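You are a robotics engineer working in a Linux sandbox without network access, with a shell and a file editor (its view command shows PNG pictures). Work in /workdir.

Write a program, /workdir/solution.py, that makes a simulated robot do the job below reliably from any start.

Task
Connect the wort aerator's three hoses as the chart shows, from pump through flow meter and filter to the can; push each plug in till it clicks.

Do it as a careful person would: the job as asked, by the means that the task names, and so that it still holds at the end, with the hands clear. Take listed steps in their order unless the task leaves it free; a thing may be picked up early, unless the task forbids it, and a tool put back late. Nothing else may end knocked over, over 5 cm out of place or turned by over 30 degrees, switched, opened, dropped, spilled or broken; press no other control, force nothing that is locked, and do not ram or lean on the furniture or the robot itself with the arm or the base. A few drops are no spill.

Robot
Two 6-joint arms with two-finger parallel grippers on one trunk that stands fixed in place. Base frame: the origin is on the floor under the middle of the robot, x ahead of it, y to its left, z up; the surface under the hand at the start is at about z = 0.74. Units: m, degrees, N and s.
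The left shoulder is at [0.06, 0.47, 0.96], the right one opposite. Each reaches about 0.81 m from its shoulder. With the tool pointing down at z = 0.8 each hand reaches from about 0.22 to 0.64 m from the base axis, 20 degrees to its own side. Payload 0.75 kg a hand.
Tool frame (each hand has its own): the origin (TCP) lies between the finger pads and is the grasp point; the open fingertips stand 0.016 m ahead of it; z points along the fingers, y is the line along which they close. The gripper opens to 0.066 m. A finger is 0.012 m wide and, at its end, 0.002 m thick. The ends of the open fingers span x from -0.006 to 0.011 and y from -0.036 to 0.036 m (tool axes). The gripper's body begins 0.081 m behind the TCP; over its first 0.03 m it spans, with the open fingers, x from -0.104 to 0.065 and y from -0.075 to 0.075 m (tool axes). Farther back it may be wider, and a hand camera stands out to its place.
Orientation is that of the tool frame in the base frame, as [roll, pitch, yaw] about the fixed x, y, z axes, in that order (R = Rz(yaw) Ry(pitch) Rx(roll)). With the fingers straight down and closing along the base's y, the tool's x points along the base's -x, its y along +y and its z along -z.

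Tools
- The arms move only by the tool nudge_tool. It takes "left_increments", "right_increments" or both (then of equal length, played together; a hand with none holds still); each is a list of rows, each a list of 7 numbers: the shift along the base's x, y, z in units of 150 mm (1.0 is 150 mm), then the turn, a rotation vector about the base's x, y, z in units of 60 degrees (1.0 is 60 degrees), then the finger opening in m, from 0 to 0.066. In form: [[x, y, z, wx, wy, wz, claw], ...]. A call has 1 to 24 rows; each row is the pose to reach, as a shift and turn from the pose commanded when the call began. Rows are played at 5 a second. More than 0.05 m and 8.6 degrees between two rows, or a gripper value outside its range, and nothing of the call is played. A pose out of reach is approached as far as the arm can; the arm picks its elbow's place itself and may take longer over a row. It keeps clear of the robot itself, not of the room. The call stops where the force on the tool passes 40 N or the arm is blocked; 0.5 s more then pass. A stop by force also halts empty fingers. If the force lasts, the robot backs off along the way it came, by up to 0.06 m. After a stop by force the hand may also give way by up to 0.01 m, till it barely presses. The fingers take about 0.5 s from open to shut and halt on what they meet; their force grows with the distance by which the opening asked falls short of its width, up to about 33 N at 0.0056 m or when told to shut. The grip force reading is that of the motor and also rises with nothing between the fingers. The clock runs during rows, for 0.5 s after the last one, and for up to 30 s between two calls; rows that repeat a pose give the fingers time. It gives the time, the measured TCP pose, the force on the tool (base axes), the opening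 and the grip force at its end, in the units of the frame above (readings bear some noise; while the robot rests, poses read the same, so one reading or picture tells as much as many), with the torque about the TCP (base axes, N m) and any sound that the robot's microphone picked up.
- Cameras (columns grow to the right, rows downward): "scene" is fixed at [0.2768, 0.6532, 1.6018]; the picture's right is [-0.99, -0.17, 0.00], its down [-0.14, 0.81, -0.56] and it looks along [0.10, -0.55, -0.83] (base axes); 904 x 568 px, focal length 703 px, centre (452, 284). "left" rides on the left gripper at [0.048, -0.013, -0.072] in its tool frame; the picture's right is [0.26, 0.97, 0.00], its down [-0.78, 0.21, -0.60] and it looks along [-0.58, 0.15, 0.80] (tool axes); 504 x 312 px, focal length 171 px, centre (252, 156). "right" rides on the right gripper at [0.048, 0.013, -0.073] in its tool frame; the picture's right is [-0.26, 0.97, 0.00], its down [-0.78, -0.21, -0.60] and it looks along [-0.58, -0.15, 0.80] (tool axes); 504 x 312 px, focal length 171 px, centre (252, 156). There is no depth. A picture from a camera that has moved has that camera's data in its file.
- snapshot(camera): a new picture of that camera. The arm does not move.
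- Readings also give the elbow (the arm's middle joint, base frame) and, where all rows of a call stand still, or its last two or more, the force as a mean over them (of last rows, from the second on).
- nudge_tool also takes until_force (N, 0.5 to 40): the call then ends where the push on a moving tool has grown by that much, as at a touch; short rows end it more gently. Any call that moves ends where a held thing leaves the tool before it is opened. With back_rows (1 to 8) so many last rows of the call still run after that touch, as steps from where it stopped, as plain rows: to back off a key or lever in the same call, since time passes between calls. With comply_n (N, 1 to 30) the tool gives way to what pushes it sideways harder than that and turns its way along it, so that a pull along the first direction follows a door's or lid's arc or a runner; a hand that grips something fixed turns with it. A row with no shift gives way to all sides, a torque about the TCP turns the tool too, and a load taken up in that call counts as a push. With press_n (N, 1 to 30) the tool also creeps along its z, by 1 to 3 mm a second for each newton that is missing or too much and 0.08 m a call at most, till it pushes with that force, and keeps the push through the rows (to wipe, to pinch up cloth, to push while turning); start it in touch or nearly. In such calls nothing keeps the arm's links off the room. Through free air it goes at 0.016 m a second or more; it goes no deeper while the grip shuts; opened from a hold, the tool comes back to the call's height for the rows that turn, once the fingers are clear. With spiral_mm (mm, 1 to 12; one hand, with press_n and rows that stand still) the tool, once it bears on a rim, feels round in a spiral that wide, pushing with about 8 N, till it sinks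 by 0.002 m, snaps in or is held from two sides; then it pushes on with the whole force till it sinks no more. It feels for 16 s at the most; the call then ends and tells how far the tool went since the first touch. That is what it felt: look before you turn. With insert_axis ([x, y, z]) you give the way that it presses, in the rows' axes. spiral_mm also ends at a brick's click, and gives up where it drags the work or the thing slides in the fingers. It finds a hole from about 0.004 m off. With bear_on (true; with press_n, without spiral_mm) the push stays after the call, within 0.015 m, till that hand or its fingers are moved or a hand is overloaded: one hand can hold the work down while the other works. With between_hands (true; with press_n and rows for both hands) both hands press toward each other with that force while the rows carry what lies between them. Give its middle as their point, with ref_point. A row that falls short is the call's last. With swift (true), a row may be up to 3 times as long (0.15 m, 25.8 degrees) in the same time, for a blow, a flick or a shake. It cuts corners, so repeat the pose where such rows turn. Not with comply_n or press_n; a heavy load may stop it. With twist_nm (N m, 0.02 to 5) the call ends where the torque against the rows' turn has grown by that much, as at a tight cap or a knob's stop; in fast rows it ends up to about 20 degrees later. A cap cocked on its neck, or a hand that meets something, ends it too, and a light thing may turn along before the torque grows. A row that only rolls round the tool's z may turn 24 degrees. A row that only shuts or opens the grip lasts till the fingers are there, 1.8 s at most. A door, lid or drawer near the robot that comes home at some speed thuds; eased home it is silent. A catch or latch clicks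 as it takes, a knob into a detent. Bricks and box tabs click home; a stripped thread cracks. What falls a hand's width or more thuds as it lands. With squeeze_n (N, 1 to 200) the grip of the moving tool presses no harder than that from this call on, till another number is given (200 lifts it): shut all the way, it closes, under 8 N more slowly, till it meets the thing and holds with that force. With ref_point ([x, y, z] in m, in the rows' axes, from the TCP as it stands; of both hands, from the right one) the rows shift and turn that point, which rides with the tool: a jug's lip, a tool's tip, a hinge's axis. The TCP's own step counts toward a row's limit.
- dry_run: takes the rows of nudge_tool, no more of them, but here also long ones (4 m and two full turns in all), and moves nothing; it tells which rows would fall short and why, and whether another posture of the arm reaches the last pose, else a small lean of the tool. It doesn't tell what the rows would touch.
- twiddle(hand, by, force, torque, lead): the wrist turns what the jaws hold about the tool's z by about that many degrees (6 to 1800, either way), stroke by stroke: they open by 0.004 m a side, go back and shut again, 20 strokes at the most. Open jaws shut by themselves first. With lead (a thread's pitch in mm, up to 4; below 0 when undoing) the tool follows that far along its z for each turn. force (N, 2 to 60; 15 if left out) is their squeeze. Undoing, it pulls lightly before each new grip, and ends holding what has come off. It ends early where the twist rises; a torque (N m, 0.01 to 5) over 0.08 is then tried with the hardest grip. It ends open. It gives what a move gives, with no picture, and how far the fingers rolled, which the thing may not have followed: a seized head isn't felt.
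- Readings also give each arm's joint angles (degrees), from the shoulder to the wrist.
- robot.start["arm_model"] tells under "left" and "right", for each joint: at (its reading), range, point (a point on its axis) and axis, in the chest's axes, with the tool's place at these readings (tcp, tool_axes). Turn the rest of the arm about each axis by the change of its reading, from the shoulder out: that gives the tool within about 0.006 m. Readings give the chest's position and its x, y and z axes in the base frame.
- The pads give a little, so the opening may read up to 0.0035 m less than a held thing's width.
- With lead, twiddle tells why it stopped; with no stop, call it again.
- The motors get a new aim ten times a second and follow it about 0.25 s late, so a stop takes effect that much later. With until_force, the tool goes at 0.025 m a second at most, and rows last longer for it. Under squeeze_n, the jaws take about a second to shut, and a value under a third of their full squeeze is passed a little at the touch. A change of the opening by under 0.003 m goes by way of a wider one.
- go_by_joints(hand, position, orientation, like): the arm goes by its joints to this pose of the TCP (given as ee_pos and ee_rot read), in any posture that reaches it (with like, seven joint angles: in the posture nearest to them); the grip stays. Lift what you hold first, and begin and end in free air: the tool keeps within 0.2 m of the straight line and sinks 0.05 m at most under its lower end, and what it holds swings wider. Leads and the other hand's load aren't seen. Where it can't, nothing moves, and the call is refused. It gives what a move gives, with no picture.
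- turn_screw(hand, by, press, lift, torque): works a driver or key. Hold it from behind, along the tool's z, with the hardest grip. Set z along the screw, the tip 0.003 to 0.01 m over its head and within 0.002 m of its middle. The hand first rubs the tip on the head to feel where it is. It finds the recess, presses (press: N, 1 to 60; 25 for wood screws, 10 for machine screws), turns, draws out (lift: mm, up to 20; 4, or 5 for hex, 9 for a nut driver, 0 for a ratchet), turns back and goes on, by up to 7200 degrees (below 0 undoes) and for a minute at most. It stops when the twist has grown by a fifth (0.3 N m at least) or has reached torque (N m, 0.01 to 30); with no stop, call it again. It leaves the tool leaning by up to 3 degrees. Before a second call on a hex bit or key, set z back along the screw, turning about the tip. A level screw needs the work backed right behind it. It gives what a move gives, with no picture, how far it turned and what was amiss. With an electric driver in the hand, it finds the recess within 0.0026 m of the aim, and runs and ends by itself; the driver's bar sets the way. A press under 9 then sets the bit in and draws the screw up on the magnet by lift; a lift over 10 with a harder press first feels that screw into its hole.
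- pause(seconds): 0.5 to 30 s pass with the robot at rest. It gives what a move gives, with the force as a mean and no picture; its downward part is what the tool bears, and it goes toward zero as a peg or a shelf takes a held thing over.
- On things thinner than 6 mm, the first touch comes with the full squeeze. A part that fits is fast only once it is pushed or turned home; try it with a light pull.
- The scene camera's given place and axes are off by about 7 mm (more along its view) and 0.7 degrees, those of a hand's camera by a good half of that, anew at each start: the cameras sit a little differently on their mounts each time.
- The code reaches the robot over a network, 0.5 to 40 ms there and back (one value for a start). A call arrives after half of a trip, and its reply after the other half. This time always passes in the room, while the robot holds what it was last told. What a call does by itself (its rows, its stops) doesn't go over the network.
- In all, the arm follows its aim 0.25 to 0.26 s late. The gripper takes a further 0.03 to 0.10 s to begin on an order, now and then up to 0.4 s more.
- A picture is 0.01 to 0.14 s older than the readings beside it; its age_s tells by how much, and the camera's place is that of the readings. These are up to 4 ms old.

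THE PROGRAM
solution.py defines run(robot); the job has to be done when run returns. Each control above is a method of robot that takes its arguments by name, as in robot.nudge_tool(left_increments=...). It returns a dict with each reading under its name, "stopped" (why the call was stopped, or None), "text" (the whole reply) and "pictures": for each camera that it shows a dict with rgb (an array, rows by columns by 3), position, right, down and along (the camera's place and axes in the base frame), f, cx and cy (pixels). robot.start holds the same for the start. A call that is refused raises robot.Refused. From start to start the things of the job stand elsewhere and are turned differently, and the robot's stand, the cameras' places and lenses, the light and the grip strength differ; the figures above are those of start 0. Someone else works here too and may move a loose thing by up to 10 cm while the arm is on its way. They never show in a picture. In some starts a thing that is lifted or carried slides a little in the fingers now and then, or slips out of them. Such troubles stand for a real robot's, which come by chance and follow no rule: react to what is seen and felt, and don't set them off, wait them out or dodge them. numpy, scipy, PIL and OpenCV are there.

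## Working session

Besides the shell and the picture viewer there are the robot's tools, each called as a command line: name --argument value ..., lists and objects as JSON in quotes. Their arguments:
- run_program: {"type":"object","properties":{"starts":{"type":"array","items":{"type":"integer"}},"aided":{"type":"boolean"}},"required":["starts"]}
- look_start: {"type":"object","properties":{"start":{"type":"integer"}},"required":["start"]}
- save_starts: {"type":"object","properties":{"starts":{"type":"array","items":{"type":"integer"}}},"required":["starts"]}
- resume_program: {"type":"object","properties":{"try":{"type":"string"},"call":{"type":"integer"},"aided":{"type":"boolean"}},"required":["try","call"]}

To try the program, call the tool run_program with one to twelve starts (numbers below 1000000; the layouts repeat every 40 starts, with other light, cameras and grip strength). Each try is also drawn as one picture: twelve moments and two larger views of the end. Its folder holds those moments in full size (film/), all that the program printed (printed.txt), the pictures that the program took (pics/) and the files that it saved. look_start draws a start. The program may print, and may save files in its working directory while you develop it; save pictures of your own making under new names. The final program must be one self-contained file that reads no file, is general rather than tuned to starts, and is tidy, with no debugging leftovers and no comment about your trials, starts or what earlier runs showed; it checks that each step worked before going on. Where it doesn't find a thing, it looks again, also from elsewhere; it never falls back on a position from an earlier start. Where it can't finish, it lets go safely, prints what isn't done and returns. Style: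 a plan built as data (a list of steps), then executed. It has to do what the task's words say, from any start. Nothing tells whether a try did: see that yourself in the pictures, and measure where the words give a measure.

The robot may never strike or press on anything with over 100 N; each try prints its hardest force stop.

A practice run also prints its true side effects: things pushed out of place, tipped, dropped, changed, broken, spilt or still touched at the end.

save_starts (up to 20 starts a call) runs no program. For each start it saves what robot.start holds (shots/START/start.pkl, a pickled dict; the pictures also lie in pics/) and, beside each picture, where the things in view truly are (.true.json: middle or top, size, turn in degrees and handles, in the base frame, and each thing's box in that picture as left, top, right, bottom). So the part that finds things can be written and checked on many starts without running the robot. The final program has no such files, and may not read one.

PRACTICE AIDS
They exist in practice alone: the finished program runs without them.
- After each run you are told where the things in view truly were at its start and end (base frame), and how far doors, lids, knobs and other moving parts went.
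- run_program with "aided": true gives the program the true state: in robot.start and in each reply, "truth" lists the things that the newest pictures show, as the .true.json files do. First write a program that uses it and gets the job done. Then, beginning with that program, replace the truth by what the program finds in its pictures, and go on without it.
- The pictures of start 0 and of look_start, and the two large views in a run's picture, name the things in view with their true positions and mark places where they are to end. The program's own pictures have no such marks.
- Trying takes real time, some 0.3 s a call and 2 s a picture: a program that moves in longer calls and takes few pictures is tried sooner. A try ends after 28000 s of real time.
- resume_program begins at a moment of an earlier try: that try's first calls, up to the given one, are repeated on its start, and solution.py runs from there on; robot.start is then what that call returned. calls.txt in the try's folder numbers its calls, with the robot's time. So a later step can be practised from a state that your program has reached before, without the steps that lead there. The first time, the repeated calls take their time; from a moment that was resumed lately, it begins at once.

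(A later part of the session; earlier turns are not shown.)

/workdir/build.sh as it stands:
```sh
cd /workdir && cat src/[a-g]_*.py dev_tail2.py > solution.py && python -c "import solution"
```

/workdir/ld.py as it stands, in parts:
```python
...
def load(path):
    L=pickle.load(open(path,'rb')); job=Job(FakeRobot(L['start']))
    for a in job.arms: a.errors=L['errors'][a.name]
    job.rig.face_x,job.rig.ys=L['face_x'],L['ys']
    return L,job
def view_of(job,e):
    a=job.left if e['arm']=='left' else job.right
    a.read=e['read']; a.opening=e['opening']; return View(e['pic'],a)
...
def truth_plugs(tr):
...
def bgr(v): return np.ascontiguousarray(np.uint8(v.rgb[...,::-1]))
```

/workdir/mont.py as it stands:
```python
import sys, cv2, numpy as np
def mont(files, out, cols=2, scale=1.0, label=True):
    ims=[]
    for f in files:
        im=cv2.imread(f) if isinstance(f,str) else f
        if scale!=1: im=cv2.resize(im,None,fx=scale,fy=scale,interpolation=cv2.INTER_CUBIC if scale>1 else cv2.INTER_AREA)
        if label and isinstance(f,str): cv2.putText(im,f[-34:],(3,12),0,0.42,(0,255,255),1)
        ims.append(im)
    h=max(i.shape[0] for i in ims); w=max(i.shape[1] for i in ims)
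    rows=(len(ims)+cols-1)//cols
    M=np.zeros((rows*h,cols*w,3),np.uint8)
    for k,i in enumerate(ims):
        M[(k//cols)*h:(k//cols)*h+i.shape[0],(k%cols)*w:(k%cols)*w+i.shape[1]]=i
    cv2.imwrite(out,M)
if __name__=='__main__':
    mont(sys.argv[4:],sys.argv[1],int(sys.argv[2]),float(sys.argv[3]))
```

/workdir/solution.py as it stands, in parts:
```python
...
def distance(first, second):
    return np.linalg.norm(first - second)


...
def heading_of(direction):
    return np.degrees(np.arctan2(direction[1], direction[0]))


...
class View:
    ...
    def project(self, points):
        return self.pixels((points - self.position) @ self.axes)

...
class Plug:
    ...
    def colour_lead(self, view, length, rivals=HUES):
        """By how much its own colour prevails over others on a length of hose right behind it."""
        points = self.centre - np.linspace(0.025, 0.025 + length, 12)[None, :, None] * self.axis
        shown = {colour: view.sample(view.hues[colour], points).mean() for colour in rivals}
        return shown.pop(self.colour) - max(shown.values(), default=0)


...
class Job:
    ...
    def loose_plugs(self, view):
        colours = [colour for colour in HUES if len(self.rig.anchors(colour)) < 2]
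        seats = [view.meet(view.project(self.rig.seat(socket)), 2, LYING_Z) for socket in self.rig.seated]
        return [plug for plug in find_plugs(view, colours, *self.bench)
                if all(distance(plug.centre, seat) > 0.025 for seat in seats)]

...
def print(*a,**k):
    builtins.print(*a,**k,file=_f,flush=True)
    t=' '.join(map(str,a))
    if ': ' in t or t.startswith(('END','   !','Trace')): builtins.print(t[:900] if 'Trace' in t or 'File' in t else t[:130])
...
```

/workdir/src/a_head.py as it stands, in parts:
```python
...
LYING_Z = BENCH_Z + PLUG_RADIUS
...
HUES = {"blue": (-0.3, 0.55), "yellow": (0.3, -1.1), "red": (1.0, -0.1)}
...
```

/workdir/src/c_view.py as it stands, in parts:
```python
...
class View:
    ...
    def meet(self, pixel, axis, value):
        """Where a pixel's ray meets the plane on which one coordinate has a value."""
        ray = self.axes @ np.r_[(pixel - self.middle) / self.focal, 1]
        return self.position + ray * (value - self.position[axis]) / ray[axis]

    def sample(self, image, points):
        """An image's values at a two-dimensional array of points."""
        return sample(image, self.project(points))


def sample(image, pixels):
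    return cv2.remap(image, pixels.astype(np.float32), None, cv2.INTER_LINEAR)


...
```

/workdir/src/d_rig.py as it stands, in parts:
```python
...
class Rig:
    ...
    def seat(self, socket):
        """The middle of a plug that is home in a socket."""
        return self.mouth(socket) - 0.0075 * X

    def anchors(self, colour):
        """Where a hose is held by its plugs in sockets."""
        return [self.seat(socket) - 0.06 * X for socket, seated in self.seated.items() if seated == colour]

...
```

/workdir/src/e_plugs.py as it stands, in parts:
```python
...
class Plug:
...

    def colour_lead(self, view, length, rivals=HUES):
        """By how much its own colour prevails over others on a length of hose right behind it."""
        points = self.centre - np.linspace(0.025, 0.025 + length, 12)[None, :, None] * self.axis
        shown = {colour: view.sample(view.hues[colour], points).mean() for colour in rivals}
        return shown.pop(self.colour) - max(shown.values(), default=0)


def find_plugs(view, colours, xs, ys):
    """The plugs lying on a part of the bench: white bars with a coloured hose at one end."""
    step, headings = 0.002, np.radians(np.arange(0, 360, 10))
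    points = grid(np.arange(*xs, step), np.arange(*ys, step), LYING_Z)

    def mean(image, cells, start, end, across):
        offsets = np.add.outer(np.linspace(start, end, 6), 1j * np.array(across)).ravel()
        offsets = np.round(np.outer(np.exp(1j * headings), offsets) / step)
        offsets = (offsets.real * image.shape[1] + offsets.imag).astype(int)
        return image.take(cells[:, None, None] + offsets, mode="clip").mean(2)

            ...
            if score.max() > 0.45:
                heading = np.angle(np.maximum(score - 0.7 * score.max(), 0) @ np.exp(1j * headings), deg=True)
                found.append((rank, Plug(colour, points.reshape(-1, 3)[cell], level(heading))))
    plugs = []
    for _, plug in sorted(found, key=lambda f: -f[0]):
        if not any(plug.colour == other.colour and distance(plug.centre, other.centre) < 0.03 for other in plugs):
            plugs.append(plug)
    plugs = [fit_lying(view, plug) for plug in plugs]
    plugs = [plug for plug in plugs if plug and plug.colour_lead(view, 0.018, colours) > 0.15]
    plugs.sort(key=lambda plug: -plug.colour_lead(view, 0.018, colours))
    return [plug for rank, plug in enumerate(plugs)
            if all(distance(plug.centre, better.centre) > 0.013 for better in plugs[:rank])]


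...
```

View /workdir/view/a.png

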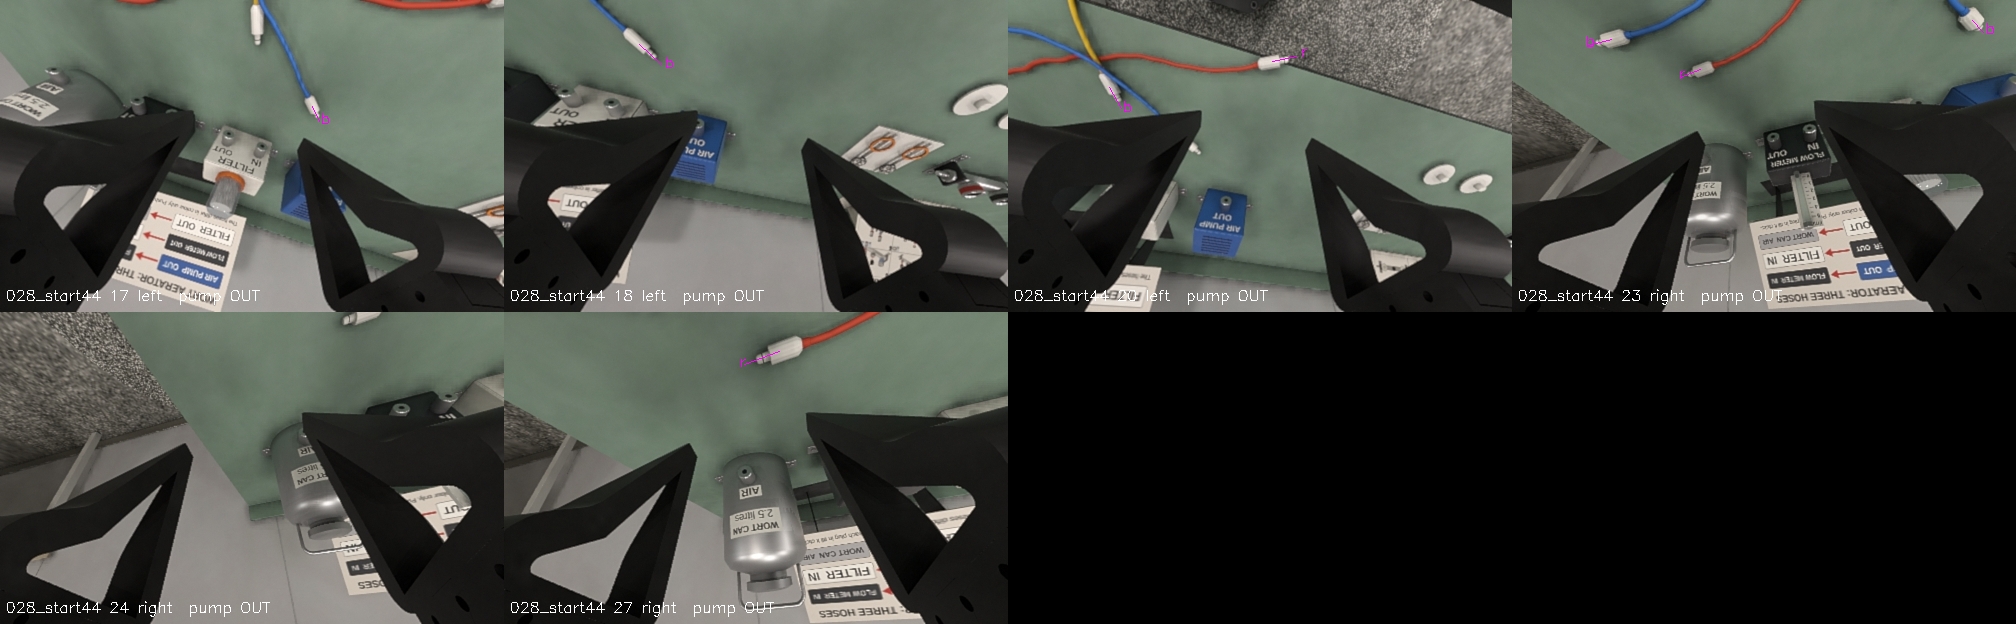

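```bash
cd /workdir && sh build.sh && cat ld.py t11.py && cat > t17.py <<'EOF'
from ld import *
import solution as S
run=sys.argv[1]
L,job=load('runs/'+run+'/log.pkl')
ims=[]
c=np.array(eval(sys.argv[3]))
fl=S.fit_lying
def spy(view,plug):
    r=fl(view,plug)
    if distance(plug.centre,c)<0.04: print('   cand',plug.colour,np.round(1000*(plug.centre-c)),round(heading_of(plug.axis)),'->',r and (np.round(1000*(r.centre-c)),round(heading_of(r.axis)),round(float(r.colour_lead(view,0.018)),2),round(float(r.colour_lead(view,0.006)),2)))
    return r
S.fit_lying=spy
for i in map(int,sys.argv[2].split(',')):
    e=L['log'][i]; v=view_of(job,e); job.rig.seated=e['seated']; print(i)
    P=job.loose_plugs(v); print('  ->',[(p.colour) for p in P if distance(p.centre,c)<0.04])
    px=np.int32(v.project(c)); im=cv2.copyMakeBorder(bgr(v),60,60,60,60,0)
    if 0<=px[0]<504 and 0<=px[1]<312: ims.append(cv2.resize(im[px[1]+20:px[1]+100,px[0]+20:px[0]+100],None,fx=4,fy=4,interpolation=cv2.INTER_CUBIC))
mont(ims,'view/a.png',len(ims),1)
EOF
python - <<'EOF'
import pickle
d=pickle.load(open('/workdir/runs/028_start44/log.pkl','rb'))
print([t['centre'] for t in d['log'][20]['truth'] if t['name']=='hose plug'])
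EOF
python t17.py 028_start44 16,17,19,20,22,25,26 '[0.394,-0.046,0.748]'
```

```text
import glob,pickle,re
exec(''.join(open(f).read() for f in sorted(glob.glob('/workdir/src/[a-g]_*.py'))))
np.set_printoptions(precision=4, suppress=True, linewidth=160)
from mont import mont
class FakeRobot:
    def __init__(s,start): s.start=start
def load(path):
    L=pickle.load(open(path,'rb')); job=Job(FakeRobot(L['start']))
    for a in job.arms: a.errors=L['errors'][a.name]
    job.rig.face_x,job.rig.ys=L['face_x'],L['ys']
    return L,job
def view_of(job,e):
    a=job.left if e['arm']=='left' else job.right
    a.read=e['read']; a.opening=e['opening']; return View(e['pic'],a)
def logs():
    d={}
    for p in sorted(glob.glob('runs/01[123]_start*/log.pkl')): d[int(re.search(r'start(\d+)',p).group(1))]=p
    return dict(sorted(d.items()))
def truth_plugs(tr):
    out=[]
    for t in tr:
        if t['name']=='hose plug':
            c=np.array(t['centre'])
            hs=[(np.linalg.norm(np.array(k)-c),np.array(k),x['name'].split()[0]) for x in tr if 'corners' in x and x['name'].endswith('hose') for k in x['corners']]
            if not hs: continue
            d,e,col=min(hs,key=lambda t:abs(t[0]-0.0255))
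            out.append(dict(p=c,u=unit(c-e),colour=col,d=d))
    return out
def bgr(v): return np.ascontiguousarray(np.uint8(v.rgb[...,::-1]))
from ld import *
import sys,time
ims=[];E=[];n=0;miss=0;false=0
for p in sorted(sum((glob.glob('runs/'+a+'/log.pkl') for a in sys.argv[1:]),[])):
    L,job=load(p); fx=job.rig.face_x; sh=np.array([fx-(0.4635+0.05*round((fx-0.4635)/0.05)),0,0]); y0=job.rig.ys['pump OUT']; sh[1]=y0-(0.17+0.05*round((y0-0.17)/0.05))
    last=None
    for i,e in enumerate(L['log']):
        if e['tag'] not in('hover','scan') and not (e['tag']=='' and e['socket']): continue
        if not e['truth']: continue
        v=view_of(job,e); job.rig.seated=e['seated']; P=job.loose_plugs(v)
        T=[t for t in truth_plugs(e['truth']) if t['p'][2]<0.765]
        bad=[]
        for t in T:
            px=v.project(t['p']); d=distance(v.position,t['p'])
            if e['tag']=='hover':
                loc=(t['p']-v.hand[0])@v.hand[1]
                if distance(t['p'],v.hand[0])>0.075 or abs(loc[1])>0.02: continue
            elif not(40<px[0]<464 and 30<px[1]<190 and d<0.45): continue
            n+=1; q=[q for q in P if q.colour==t['colour'] and distance(q.centre,t['p']+sh)<0.015]
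            if not q: miss+=1; bad.append((t['p'],'miss '+t['colour']))
            elif e['tag']=='hover':
                q=q[0]; dd=q.centre-t['p']-sh; E.append([1000*dd@t['u'],1000*dd@np.cross(Z,t['u']),np.degrees(wrap(np.radians(heading_of(q.axis)-heading_of(t['u']))))])
                if max(abs(E[-1][0]),abs(E[-1][1]))>3.5 or abs(E[-1][2])>10: bad.append((t['p'],'off %.0f %.0f %.0f'%tuple(E[-1])))
        for q in P:
            if not any(q.colour==t['colour'] and distance(q.centre,t['p']+sh)<0.02 for t in T) and not any(t['name']=='hose plug' and t['centre'][2]<0.765 and distance(q.centre,np.array(t['centre']))<0.01 and not any(distance(np.array(t['centre']),u['p'])<1e-6 for u in T) for t in e['truth']): false+=1; bad.append((q.centre,'false '+q.colour))
        for c,txt in bad:
            if last is not None and distance(last[0],c)<0.003 and last[1]==txt+e['tag']: continue
            last=(c,txt+e['tag']); ctr=v.project(c); w=int(np.clip(0.13*171/distance(v.position,c),50,130))
            a=cv2.resize(cv2.getRectSubPix(bgr(v),(w,w),tuple(ctr)),(200,200),interpolation=cv2.INTER_CUBIC)
            b=cv2.resize(cv2.getRectSubPix(np.uint8(255*v.white),(w,w),tuple(ctr)),(200,200))
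            cv2.putText(a,f"{p[5:-8]} {i}",(2,12),0,0.42,(255,255,255)); cv2.putText(a,txt+' '+e['tag'],(2,195),0,0.42,(255,255,255))
            ims.append(np.hstack([a,np.dstack([b]*3)]))
E=np.array(E); print('n',n,'miss',miss,'false',false,'hover',len(E),np.median(E,0),1.48*np.median(abs(E-np.median(E,0)),0),len(ims))
if ims: mont(ims[:20],'view/a.png',4,1)
[[0.251, -0.088, 0.333], [0.394, -0.045, 0.748], [0.293, 0.191, 0.748], [0.429, -0.312, 0.748], [0.474, 0.081, 0.748], [0.361, -0.402, 0.748]]Traceback (most recent call last):
  File "/workdir/t17.py", line 3, in <module>
    run=sys.argv[1]
        ^^^
NameError: name 'sys' is not defined. Did you forget to import 'sys'?
```

View /workdir/view/a.png

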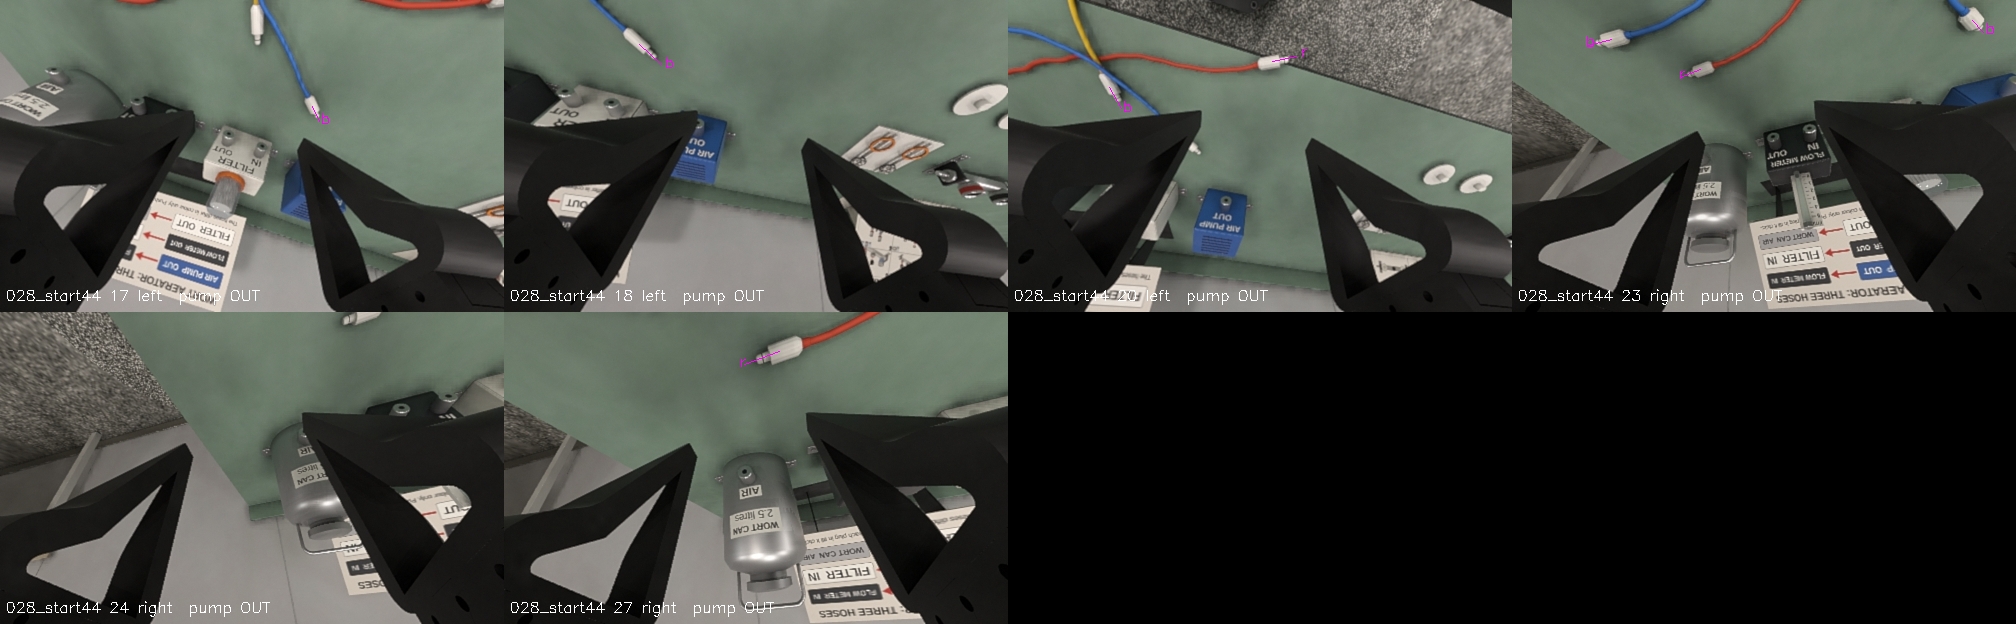

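```bash
cd /workdir && sed -i 's/^import solution as S/import sys, ld as S/' t17.py && python t17.py 028_start44 16,17,19,20,22,25,26 '[0.394,-0.046,0.748]'
```

```text
16
   cand blue [-4. -3.  0.] 30 -> (array([-1., -2.,  0.]), 19, 0.23, 0.69)
   cand yellow [-10.  -3.   0.] 20 -> (array([-2., -2.,  0.]), 16, -0.06, -0.93)
   cand red [-4. -5.  0.] 0 -> (array([-1., -2.,  0.]), 14, -0.35, -0.93)
  -> ['blue']
17
   cand blue [6. 1. 0.] 0 -> (array([ 0., -1.,  0.]), 20, -0.08, -0.13)
  -> []
19
   cand yellow [-8. -3.  0.] 20 -> (array([-1., -1.,  0.]), 17, -0.0, -0.69)
   cand blue [-4. -1.  0.] 30 -> (array([ 0., -1.,  0.]), 19, 0.14, 0.32)
   cand red [-4. -3.  0.] 0 -> (array([-0., -1.,  0.]), 16, -0.32, -0.73)
  -> []
20
   cand blue [-2. -5.  0.] 27 -> (array([ 0., -4.,  0.]), 18, 0.2, 0.88)
   cand yellow [-6. -5.  0.] 20 -> (array([-1., -4.,  0.]), 14, 0.06, -0.95)
  -> ['blue']
22
   cand yellow [2. 5. 0.] 23 -> (array([-1.,  2.,  0.]), 17, -0.09, 0.79)
   cand blue [-4.  3.  0.] 27 -> (array([-1.,  2.,  0.]), 18, 0.08, -0.84)
  -> []
25
   cand yellow [0. 1. 0.] 20 -> (array([0., 1., 0.]), 18, 0.01, 0.5)
   cand blue [2. 3. 0.] 18 -> (array([0., 1., 0.]), 18, -0.01, -0.56)
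  -> []
26
   cand yellow [4. 3. 0.] 20 -> (array([-0.,  4.,  0.]), 18, 0.12, 1.0)
   cand blue [-4.  1.  0.] 27 -> (array([-0.,  4.,  0.]), 17, -0.24, -0.98)
  -> []
```

View /workdir/view/a.png

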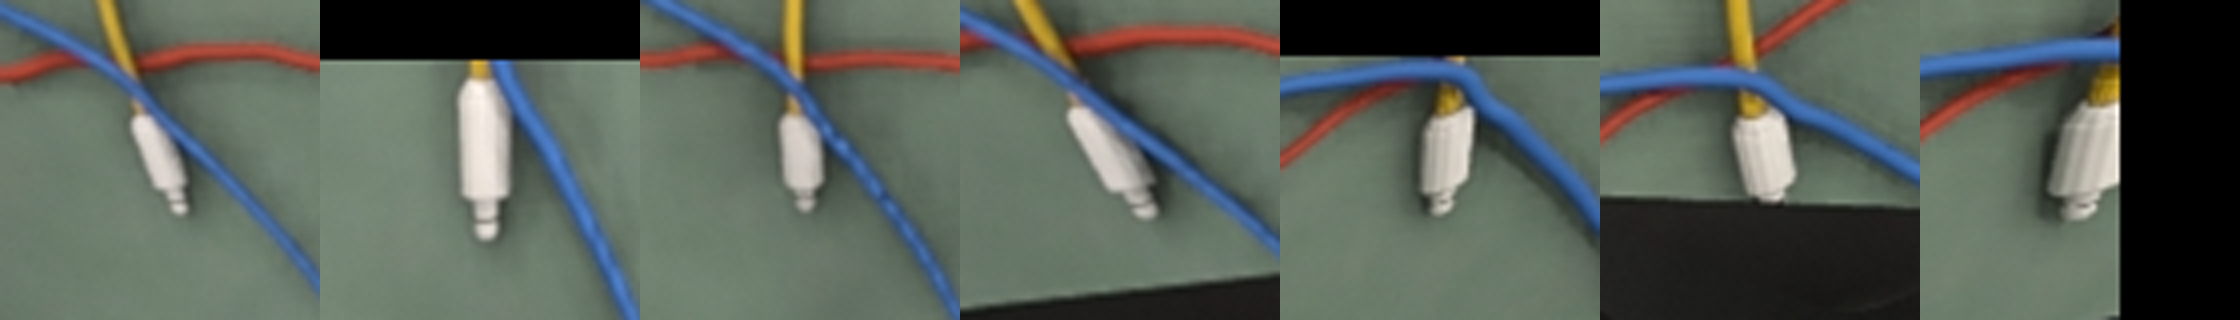

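```bash
cd /workdir && cp -r src src_v2 && python t11.py '02[0-8]*' && python - <<'EOF'
p='/workdir/src/e_plugs.py'; s=open(p).read()
old=s[s.index('    def colour_lead'):s.index('def find_plugs')]
new='''    def colour_lead(self, view, length, rivals=HUES):
        """By how much its own colour prevails over others on a length of hose right behind it."""
        along, bend = np.meshgrid(np.linspace(0, length, 20), np.linspace(-6, 6, 7))
        points = (self.centre - (0.025 + along[..., None]) * self.axis
                  + (bend * along ** 2)[..., None] * np.cross(Z, self.axis))
        shown = {colour: view.sample(view.hues[colour], points).mean(1).max() for colour in rivals}
        return shown.pop(self.colour) - max(shown.values(), default=0)


'''
s=s.replace(old,new).replace('colour_lead(view, 0.018, colours) > 0.15','colour_lead(view, 0.045, colours) > 0.1').replace('colour_lead(view, 0.018, colours)','colour_lead(view, 0.045, colours)')
open(p,'w').write(s)
EOF
python t11.py '02[0-8]*'
```

```text
n 1338 miss 92 false 10 hover 199 [0.1891 0.5031 0.0742] [1.1102 1.5525 1.1362] 65
Still running in the background as job /tmp/bash_jobs.1000/3c84930c7d6e (pid 5612).
```

View /workdir/view/a.png

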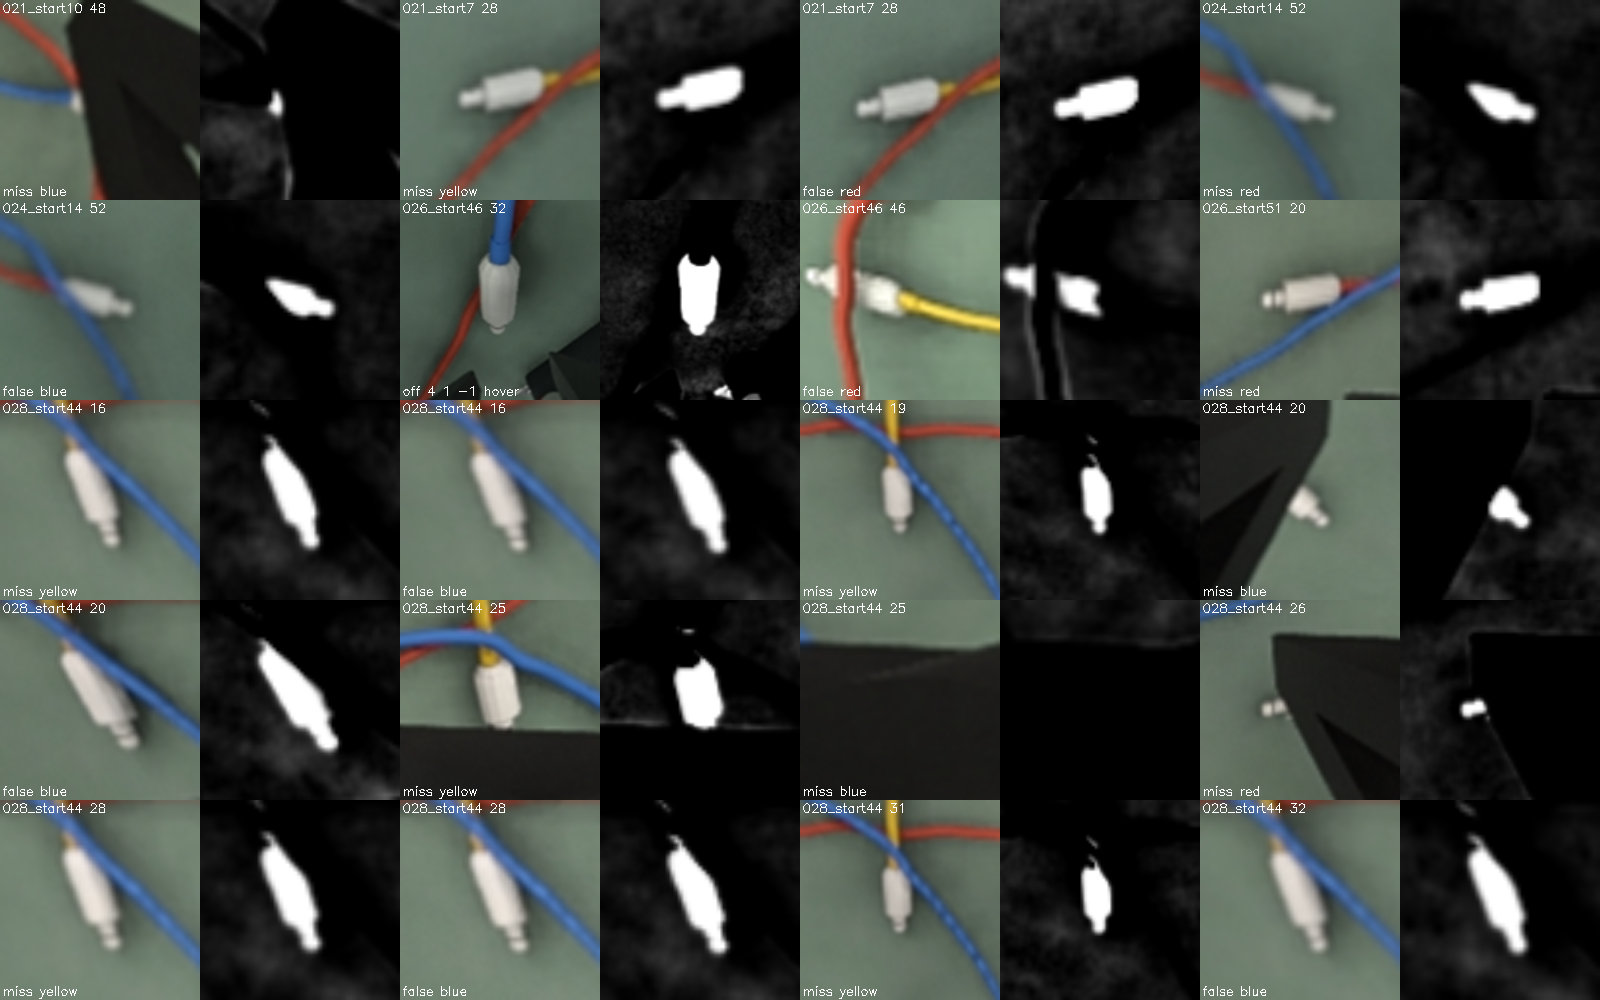

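```bash
cat /tmp/bash_jobs.1000/3c84930c7d6e/stdout; nproc
```

```text
n 1338 miss 92 false 10 hover 199 [0.1891 0.5031 0.0742] [1.1102 1.5525 1.1362] 65
n 1338 miss 80 false 13 hover 199 [0.1891 0.5031 0.0742] [1.1102 1.5525 1.1362] 56
2
```

View /workdir/view/a.png

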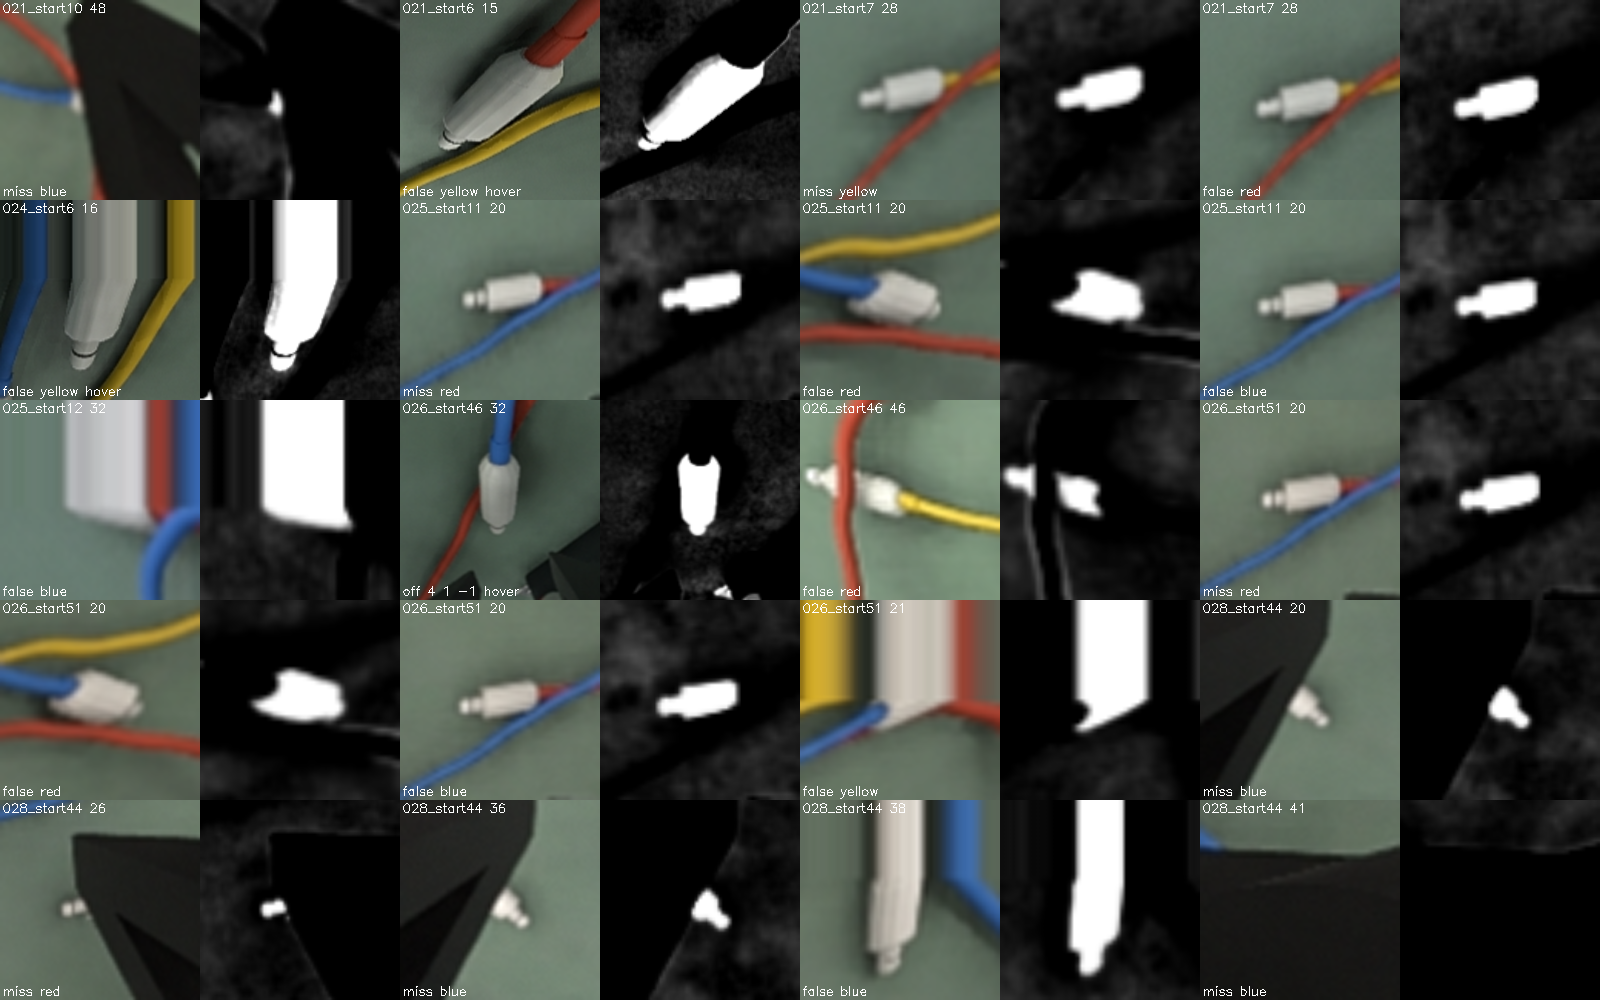

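```bash
cd /workdir && cat > t18.py <<'EOF'
from ld import *
import sys, ld as S
from multiprocessing import Pool
cv2.setNumThreads(1)
def feats(view,q):
    side=np.cross(Z,q.axis); F={}
    for c in HUES:
        f=[]
        for length in (0.008,0.018,0.03,0.045):
            along,bend=np.meshgrid(np.linspace(0,length,20),np.linspace(-6,6,7))
            pts=q.centre-(0.025+along[...,None])*q.axis+(bend*along**2)[...,None]*side
            m=view.sample(view.hues[c],pts).mean(1); f+=[m[3],m.max()]
        for r0,r1,a in((0.015,0.035,80),(0.02,0.05,80),(0.02,0.04,100)):
            r,an=np.meshgrid(np.linspace(r0,r1,5),np.radians(np.linspace(-a,a,61)))
            pts=q.centre-0.025*q.axis+(r*np.cos(an))[...,None]*q.axis+(r*np.sin(an))[...,None]*side
            f.append(view.sample(view.hues[c],pts).max(0).mean())
        F[c]=np.array(f)
    return F
def work(p):
    L,job=load(p); fx=job.rig.face_x; sh=np.array([fx-(0.4635+0.05*round((fx-0.4635)/0.05)),0,0]); y0=job.rig.ys['pump OUT']; sh[1]=y0-(0.17+0.05*round((y0-0.17)/0.05))
    out=[]; C=[]
    fl=S.fit_lying
    def spy(view,plug):
        r=fl(view,plug)
        if r: C.append(r)
        return r
    S.fit_lying=spy
    for i,e in enumerate(L['log'][:(28 if '028_start44' in p else 50 if '028_start6' in p else 200)]):
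        if e['tag'] not in('hover','scan') and not (e['tag']=='' and e['socket']): continue
        if not e['truth']: continue
        v=view_of(job,e); job.rig.seated=e['seated']; C.clear(); job.loose_plugs(v)
        seats=[v.meet(v.project(job.rig.seat(s)),2,LYING_Z) for s in job.rig.seated]
        T=[t for t in truth_plugs(e['truth']) if t['p'][2]<0.765]
        cols=[c for c in HUES if len(job.rig.anchors(c))<2]
        rows=[dict(c=q.colour,p=q.centre,F=feats(v,q),ok=any(q.colour==t['colour'] and distance(q.centre,t['p']+sh)<0.02 and q.axis@t['u']>0 for t in T)) for q in C if all(distance(q.centre,s)>0.025 for s in seats)]
        out.append(dict(run=p[5:-8],i=i,tag=e['tag'],cols=cols,rows=rows))
    S.fit_lying=fl
    return out
if __name__=='__main__':
    ps=sorted(glob.glob('runs/02[0-8]*/log.pkl'))
    with Pool(2) as P: R=sum(P.map(work,ps,1),[])
    pickle.dump(R,open('cands.pkl','wb')); print(len(R))
EOF
OMP_NUM_THREADS=1 OPENBLAS_NUM_THREADS=1 timeout 570 python t18.py
cat > t19.py <<'EOF'
import pickle,numpy as np
R=pickle.load(open('cands.pkl','rb'))
def ev(name,score,thr,show=False):
    miss=[];false=[]
    for V in R:
        c=[]
        for r in V['rows']:
            s={k:score(r['F'][k]) for k in V['cols']}; l=s.pop(r['c'])-max([0,*s.values()]); c.append((l,r))
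        k=sorted([x for x in c if x[0]>thr],key=lambda x:-x[0]); k=[x for n,x in enumerate(k) if all(np.linalg.norm(x[1]['p']-b[1]['p'])>0.013 for b in k[:n])]
        for l,r in c:
            kept=any(r is x[1] for x in k)
            if r['ok'] and not kept: miss.append((V['run'],V['i'],V['tag'],r['c'],round(float(l),2)))
            if kept and not r['ok']: false.append((V['run'],V['i'],V['tag'],r['c'],round(float(l),2)))
    print(name,thr,'miss',len(miss),'false',len(false))
    if show: print(' miss',miss); print(' false',false)
print(sum(r['ok'] for V in R for r in V['rows']),sum(len(V['rows']) for V in R))
ev('old',lambda f:f[2],0.15)
ev('long',lambda f:f[7],0.1)
for t in (2,4,5,6,7):
  for fr in (8,9,10):
    for w in (0.3,0.5,0.7):
        ev(f't{t} f{fr} w{w}',lambda f:f[t]*(1-w*f[fr]) ,0.15)
EOF
python t19.py
```

```text
513
1015 1102
old 0.15 miss 16 false 6
long 0.1 miss 18 false 12
t2 f8 w0.3 0.15 miss 12 false 3
t2 f8 w0.5 0.15 miss 9 false 1
t2 f8 w0.7 0.15 miss 7 false 0
t2 f9 w0.3 0.15 miss 12 false 3
t2 f9 w0.5 0.15 miss 9 false 1
t2 f9 w0.7 0.15 miss 7 false 0
t2 f10 w0.3 0.15 miss 12 false 3
t2 f10 w0.5 0.15 miss 9 false 1
t2 f10 w0.7 0.15 miss 7 false 0
t4 f8 w0.3 0.15 miss 12 false 1
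t4 f8 w0.5 0.15 miss 12 false 0
t4 f8 w0.7 0.15 miss 12 false 0
t4 f9 w0.3 0.15 miss 12 false 1
t4 f9 w0.5 0.15 miss 12 false 1
t4 f9 w0.7 0.15 miss 12 false 0
t4 f10 w0.3 0.15 miss 12 false 1
t4 f10 w0.5 0.15 miss 12 false 0
t4 f10 w0.7 0.15 miss 12 false 0
t5 f8 w0.3 0.15 miss 12 false 3
t5 f8 w0.5 0.15 miss 12 false 3
t5 f8 w0.7 0.15 miss 10 false 2
t5 f9 w0.3 0.15 miss 12 false 3
t5 f9 w0.5 0.15 miss 12 false 3
t5 f9 w0.7 0.15 miss 11 false 3
t5 f10 w0.3 0.15 miss 12 false 3
t5 f10 w0.5 0.15 miss 12 false 3
t5 f10 w0.7 0.15 miss 10 false 3
t6 f8 w0.3 0.15 miss 16 false 2
t6 f8 w0.5 0.15 miss 13 false 1
t6 f8 w0.7 0.15 miss 13 false 1
t6 f9 w0.3 0.15 miss 17 false 3
t6 f9 w0.5 0.15 miss 14 false 2
t6 f9 w0.7 0.15 miss 13 false 1
t6 f10 w0.3 0.15 miss 16 false 2
t6 f10 w0.5 0.15 miss 14 false 2
t6 f10 w0.7 0.15 miss 13 false 1
t7 f8 w0.3 0.15 miss 16 false 4
t7 f8 w0.5 0.15 miss 15 false 2
t7 f8 w0.7 0.15 miss 13 false 2
t7 f9 w0.3 0.15 miss 16 false 4
t7 f9 w0.5 0.15 miss 16 false 3
t7 f9 w0.7 0.15 miss 15 false 3
t7 f10 w0.3 0.15 miss 16 false 4
t7 f10 w0.5 0.15 miss 16 false 3
t7 f10 w0.7 0.15 miss 13 false 2
```

```bash
cd /workdir && sed -i '/^for t in (2,4/,$d' t19.py && cat >> t19.py <<'EOF'
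for w in (0.7,0.8,0.9):
  for thr in (0.08,0.12,0.15):
    ev(f'w{w}',lambda f:f[2]*(1-w*f[8]),thr)
ev('x',lambda f:f[2]*(1-0.75*f[8]),0.12,True)
EOF
python t19.py
```

```text
1015 1102
old 0.15 miss 16 false 6
long 0.1 miss 18 false 12
w0.7 0.08 miss 4 false 1
w0.7 0.12 miss 7 false 0
w0.7 0.15 miss 7 false 0
w0.8 0.08 miss 4 false 0
w0.8 0.12 miss 6 false 0
w0.8 0.15 miss 6 false 0
w0.9 0.08 miss 4 false 0
w0.9 0.12 miss 6 false 0
w0.9 0.15 miss 6 false 0
x 0.12 miss 6 false 0
 miss [('021_start10', 70, '', 'yellow', 0.0), ('021_start4', 37, 'hover', 'red', 0.0), ('025_start11', 42, '', 'blue', 0.0), ('025_start13', 27, '', 'yellow', 0.12), ('025_start2', 21, 'hover', 'blue', 0.0), ('028_start44', 26, '', 'yellow', 0.09)]
 false []
```

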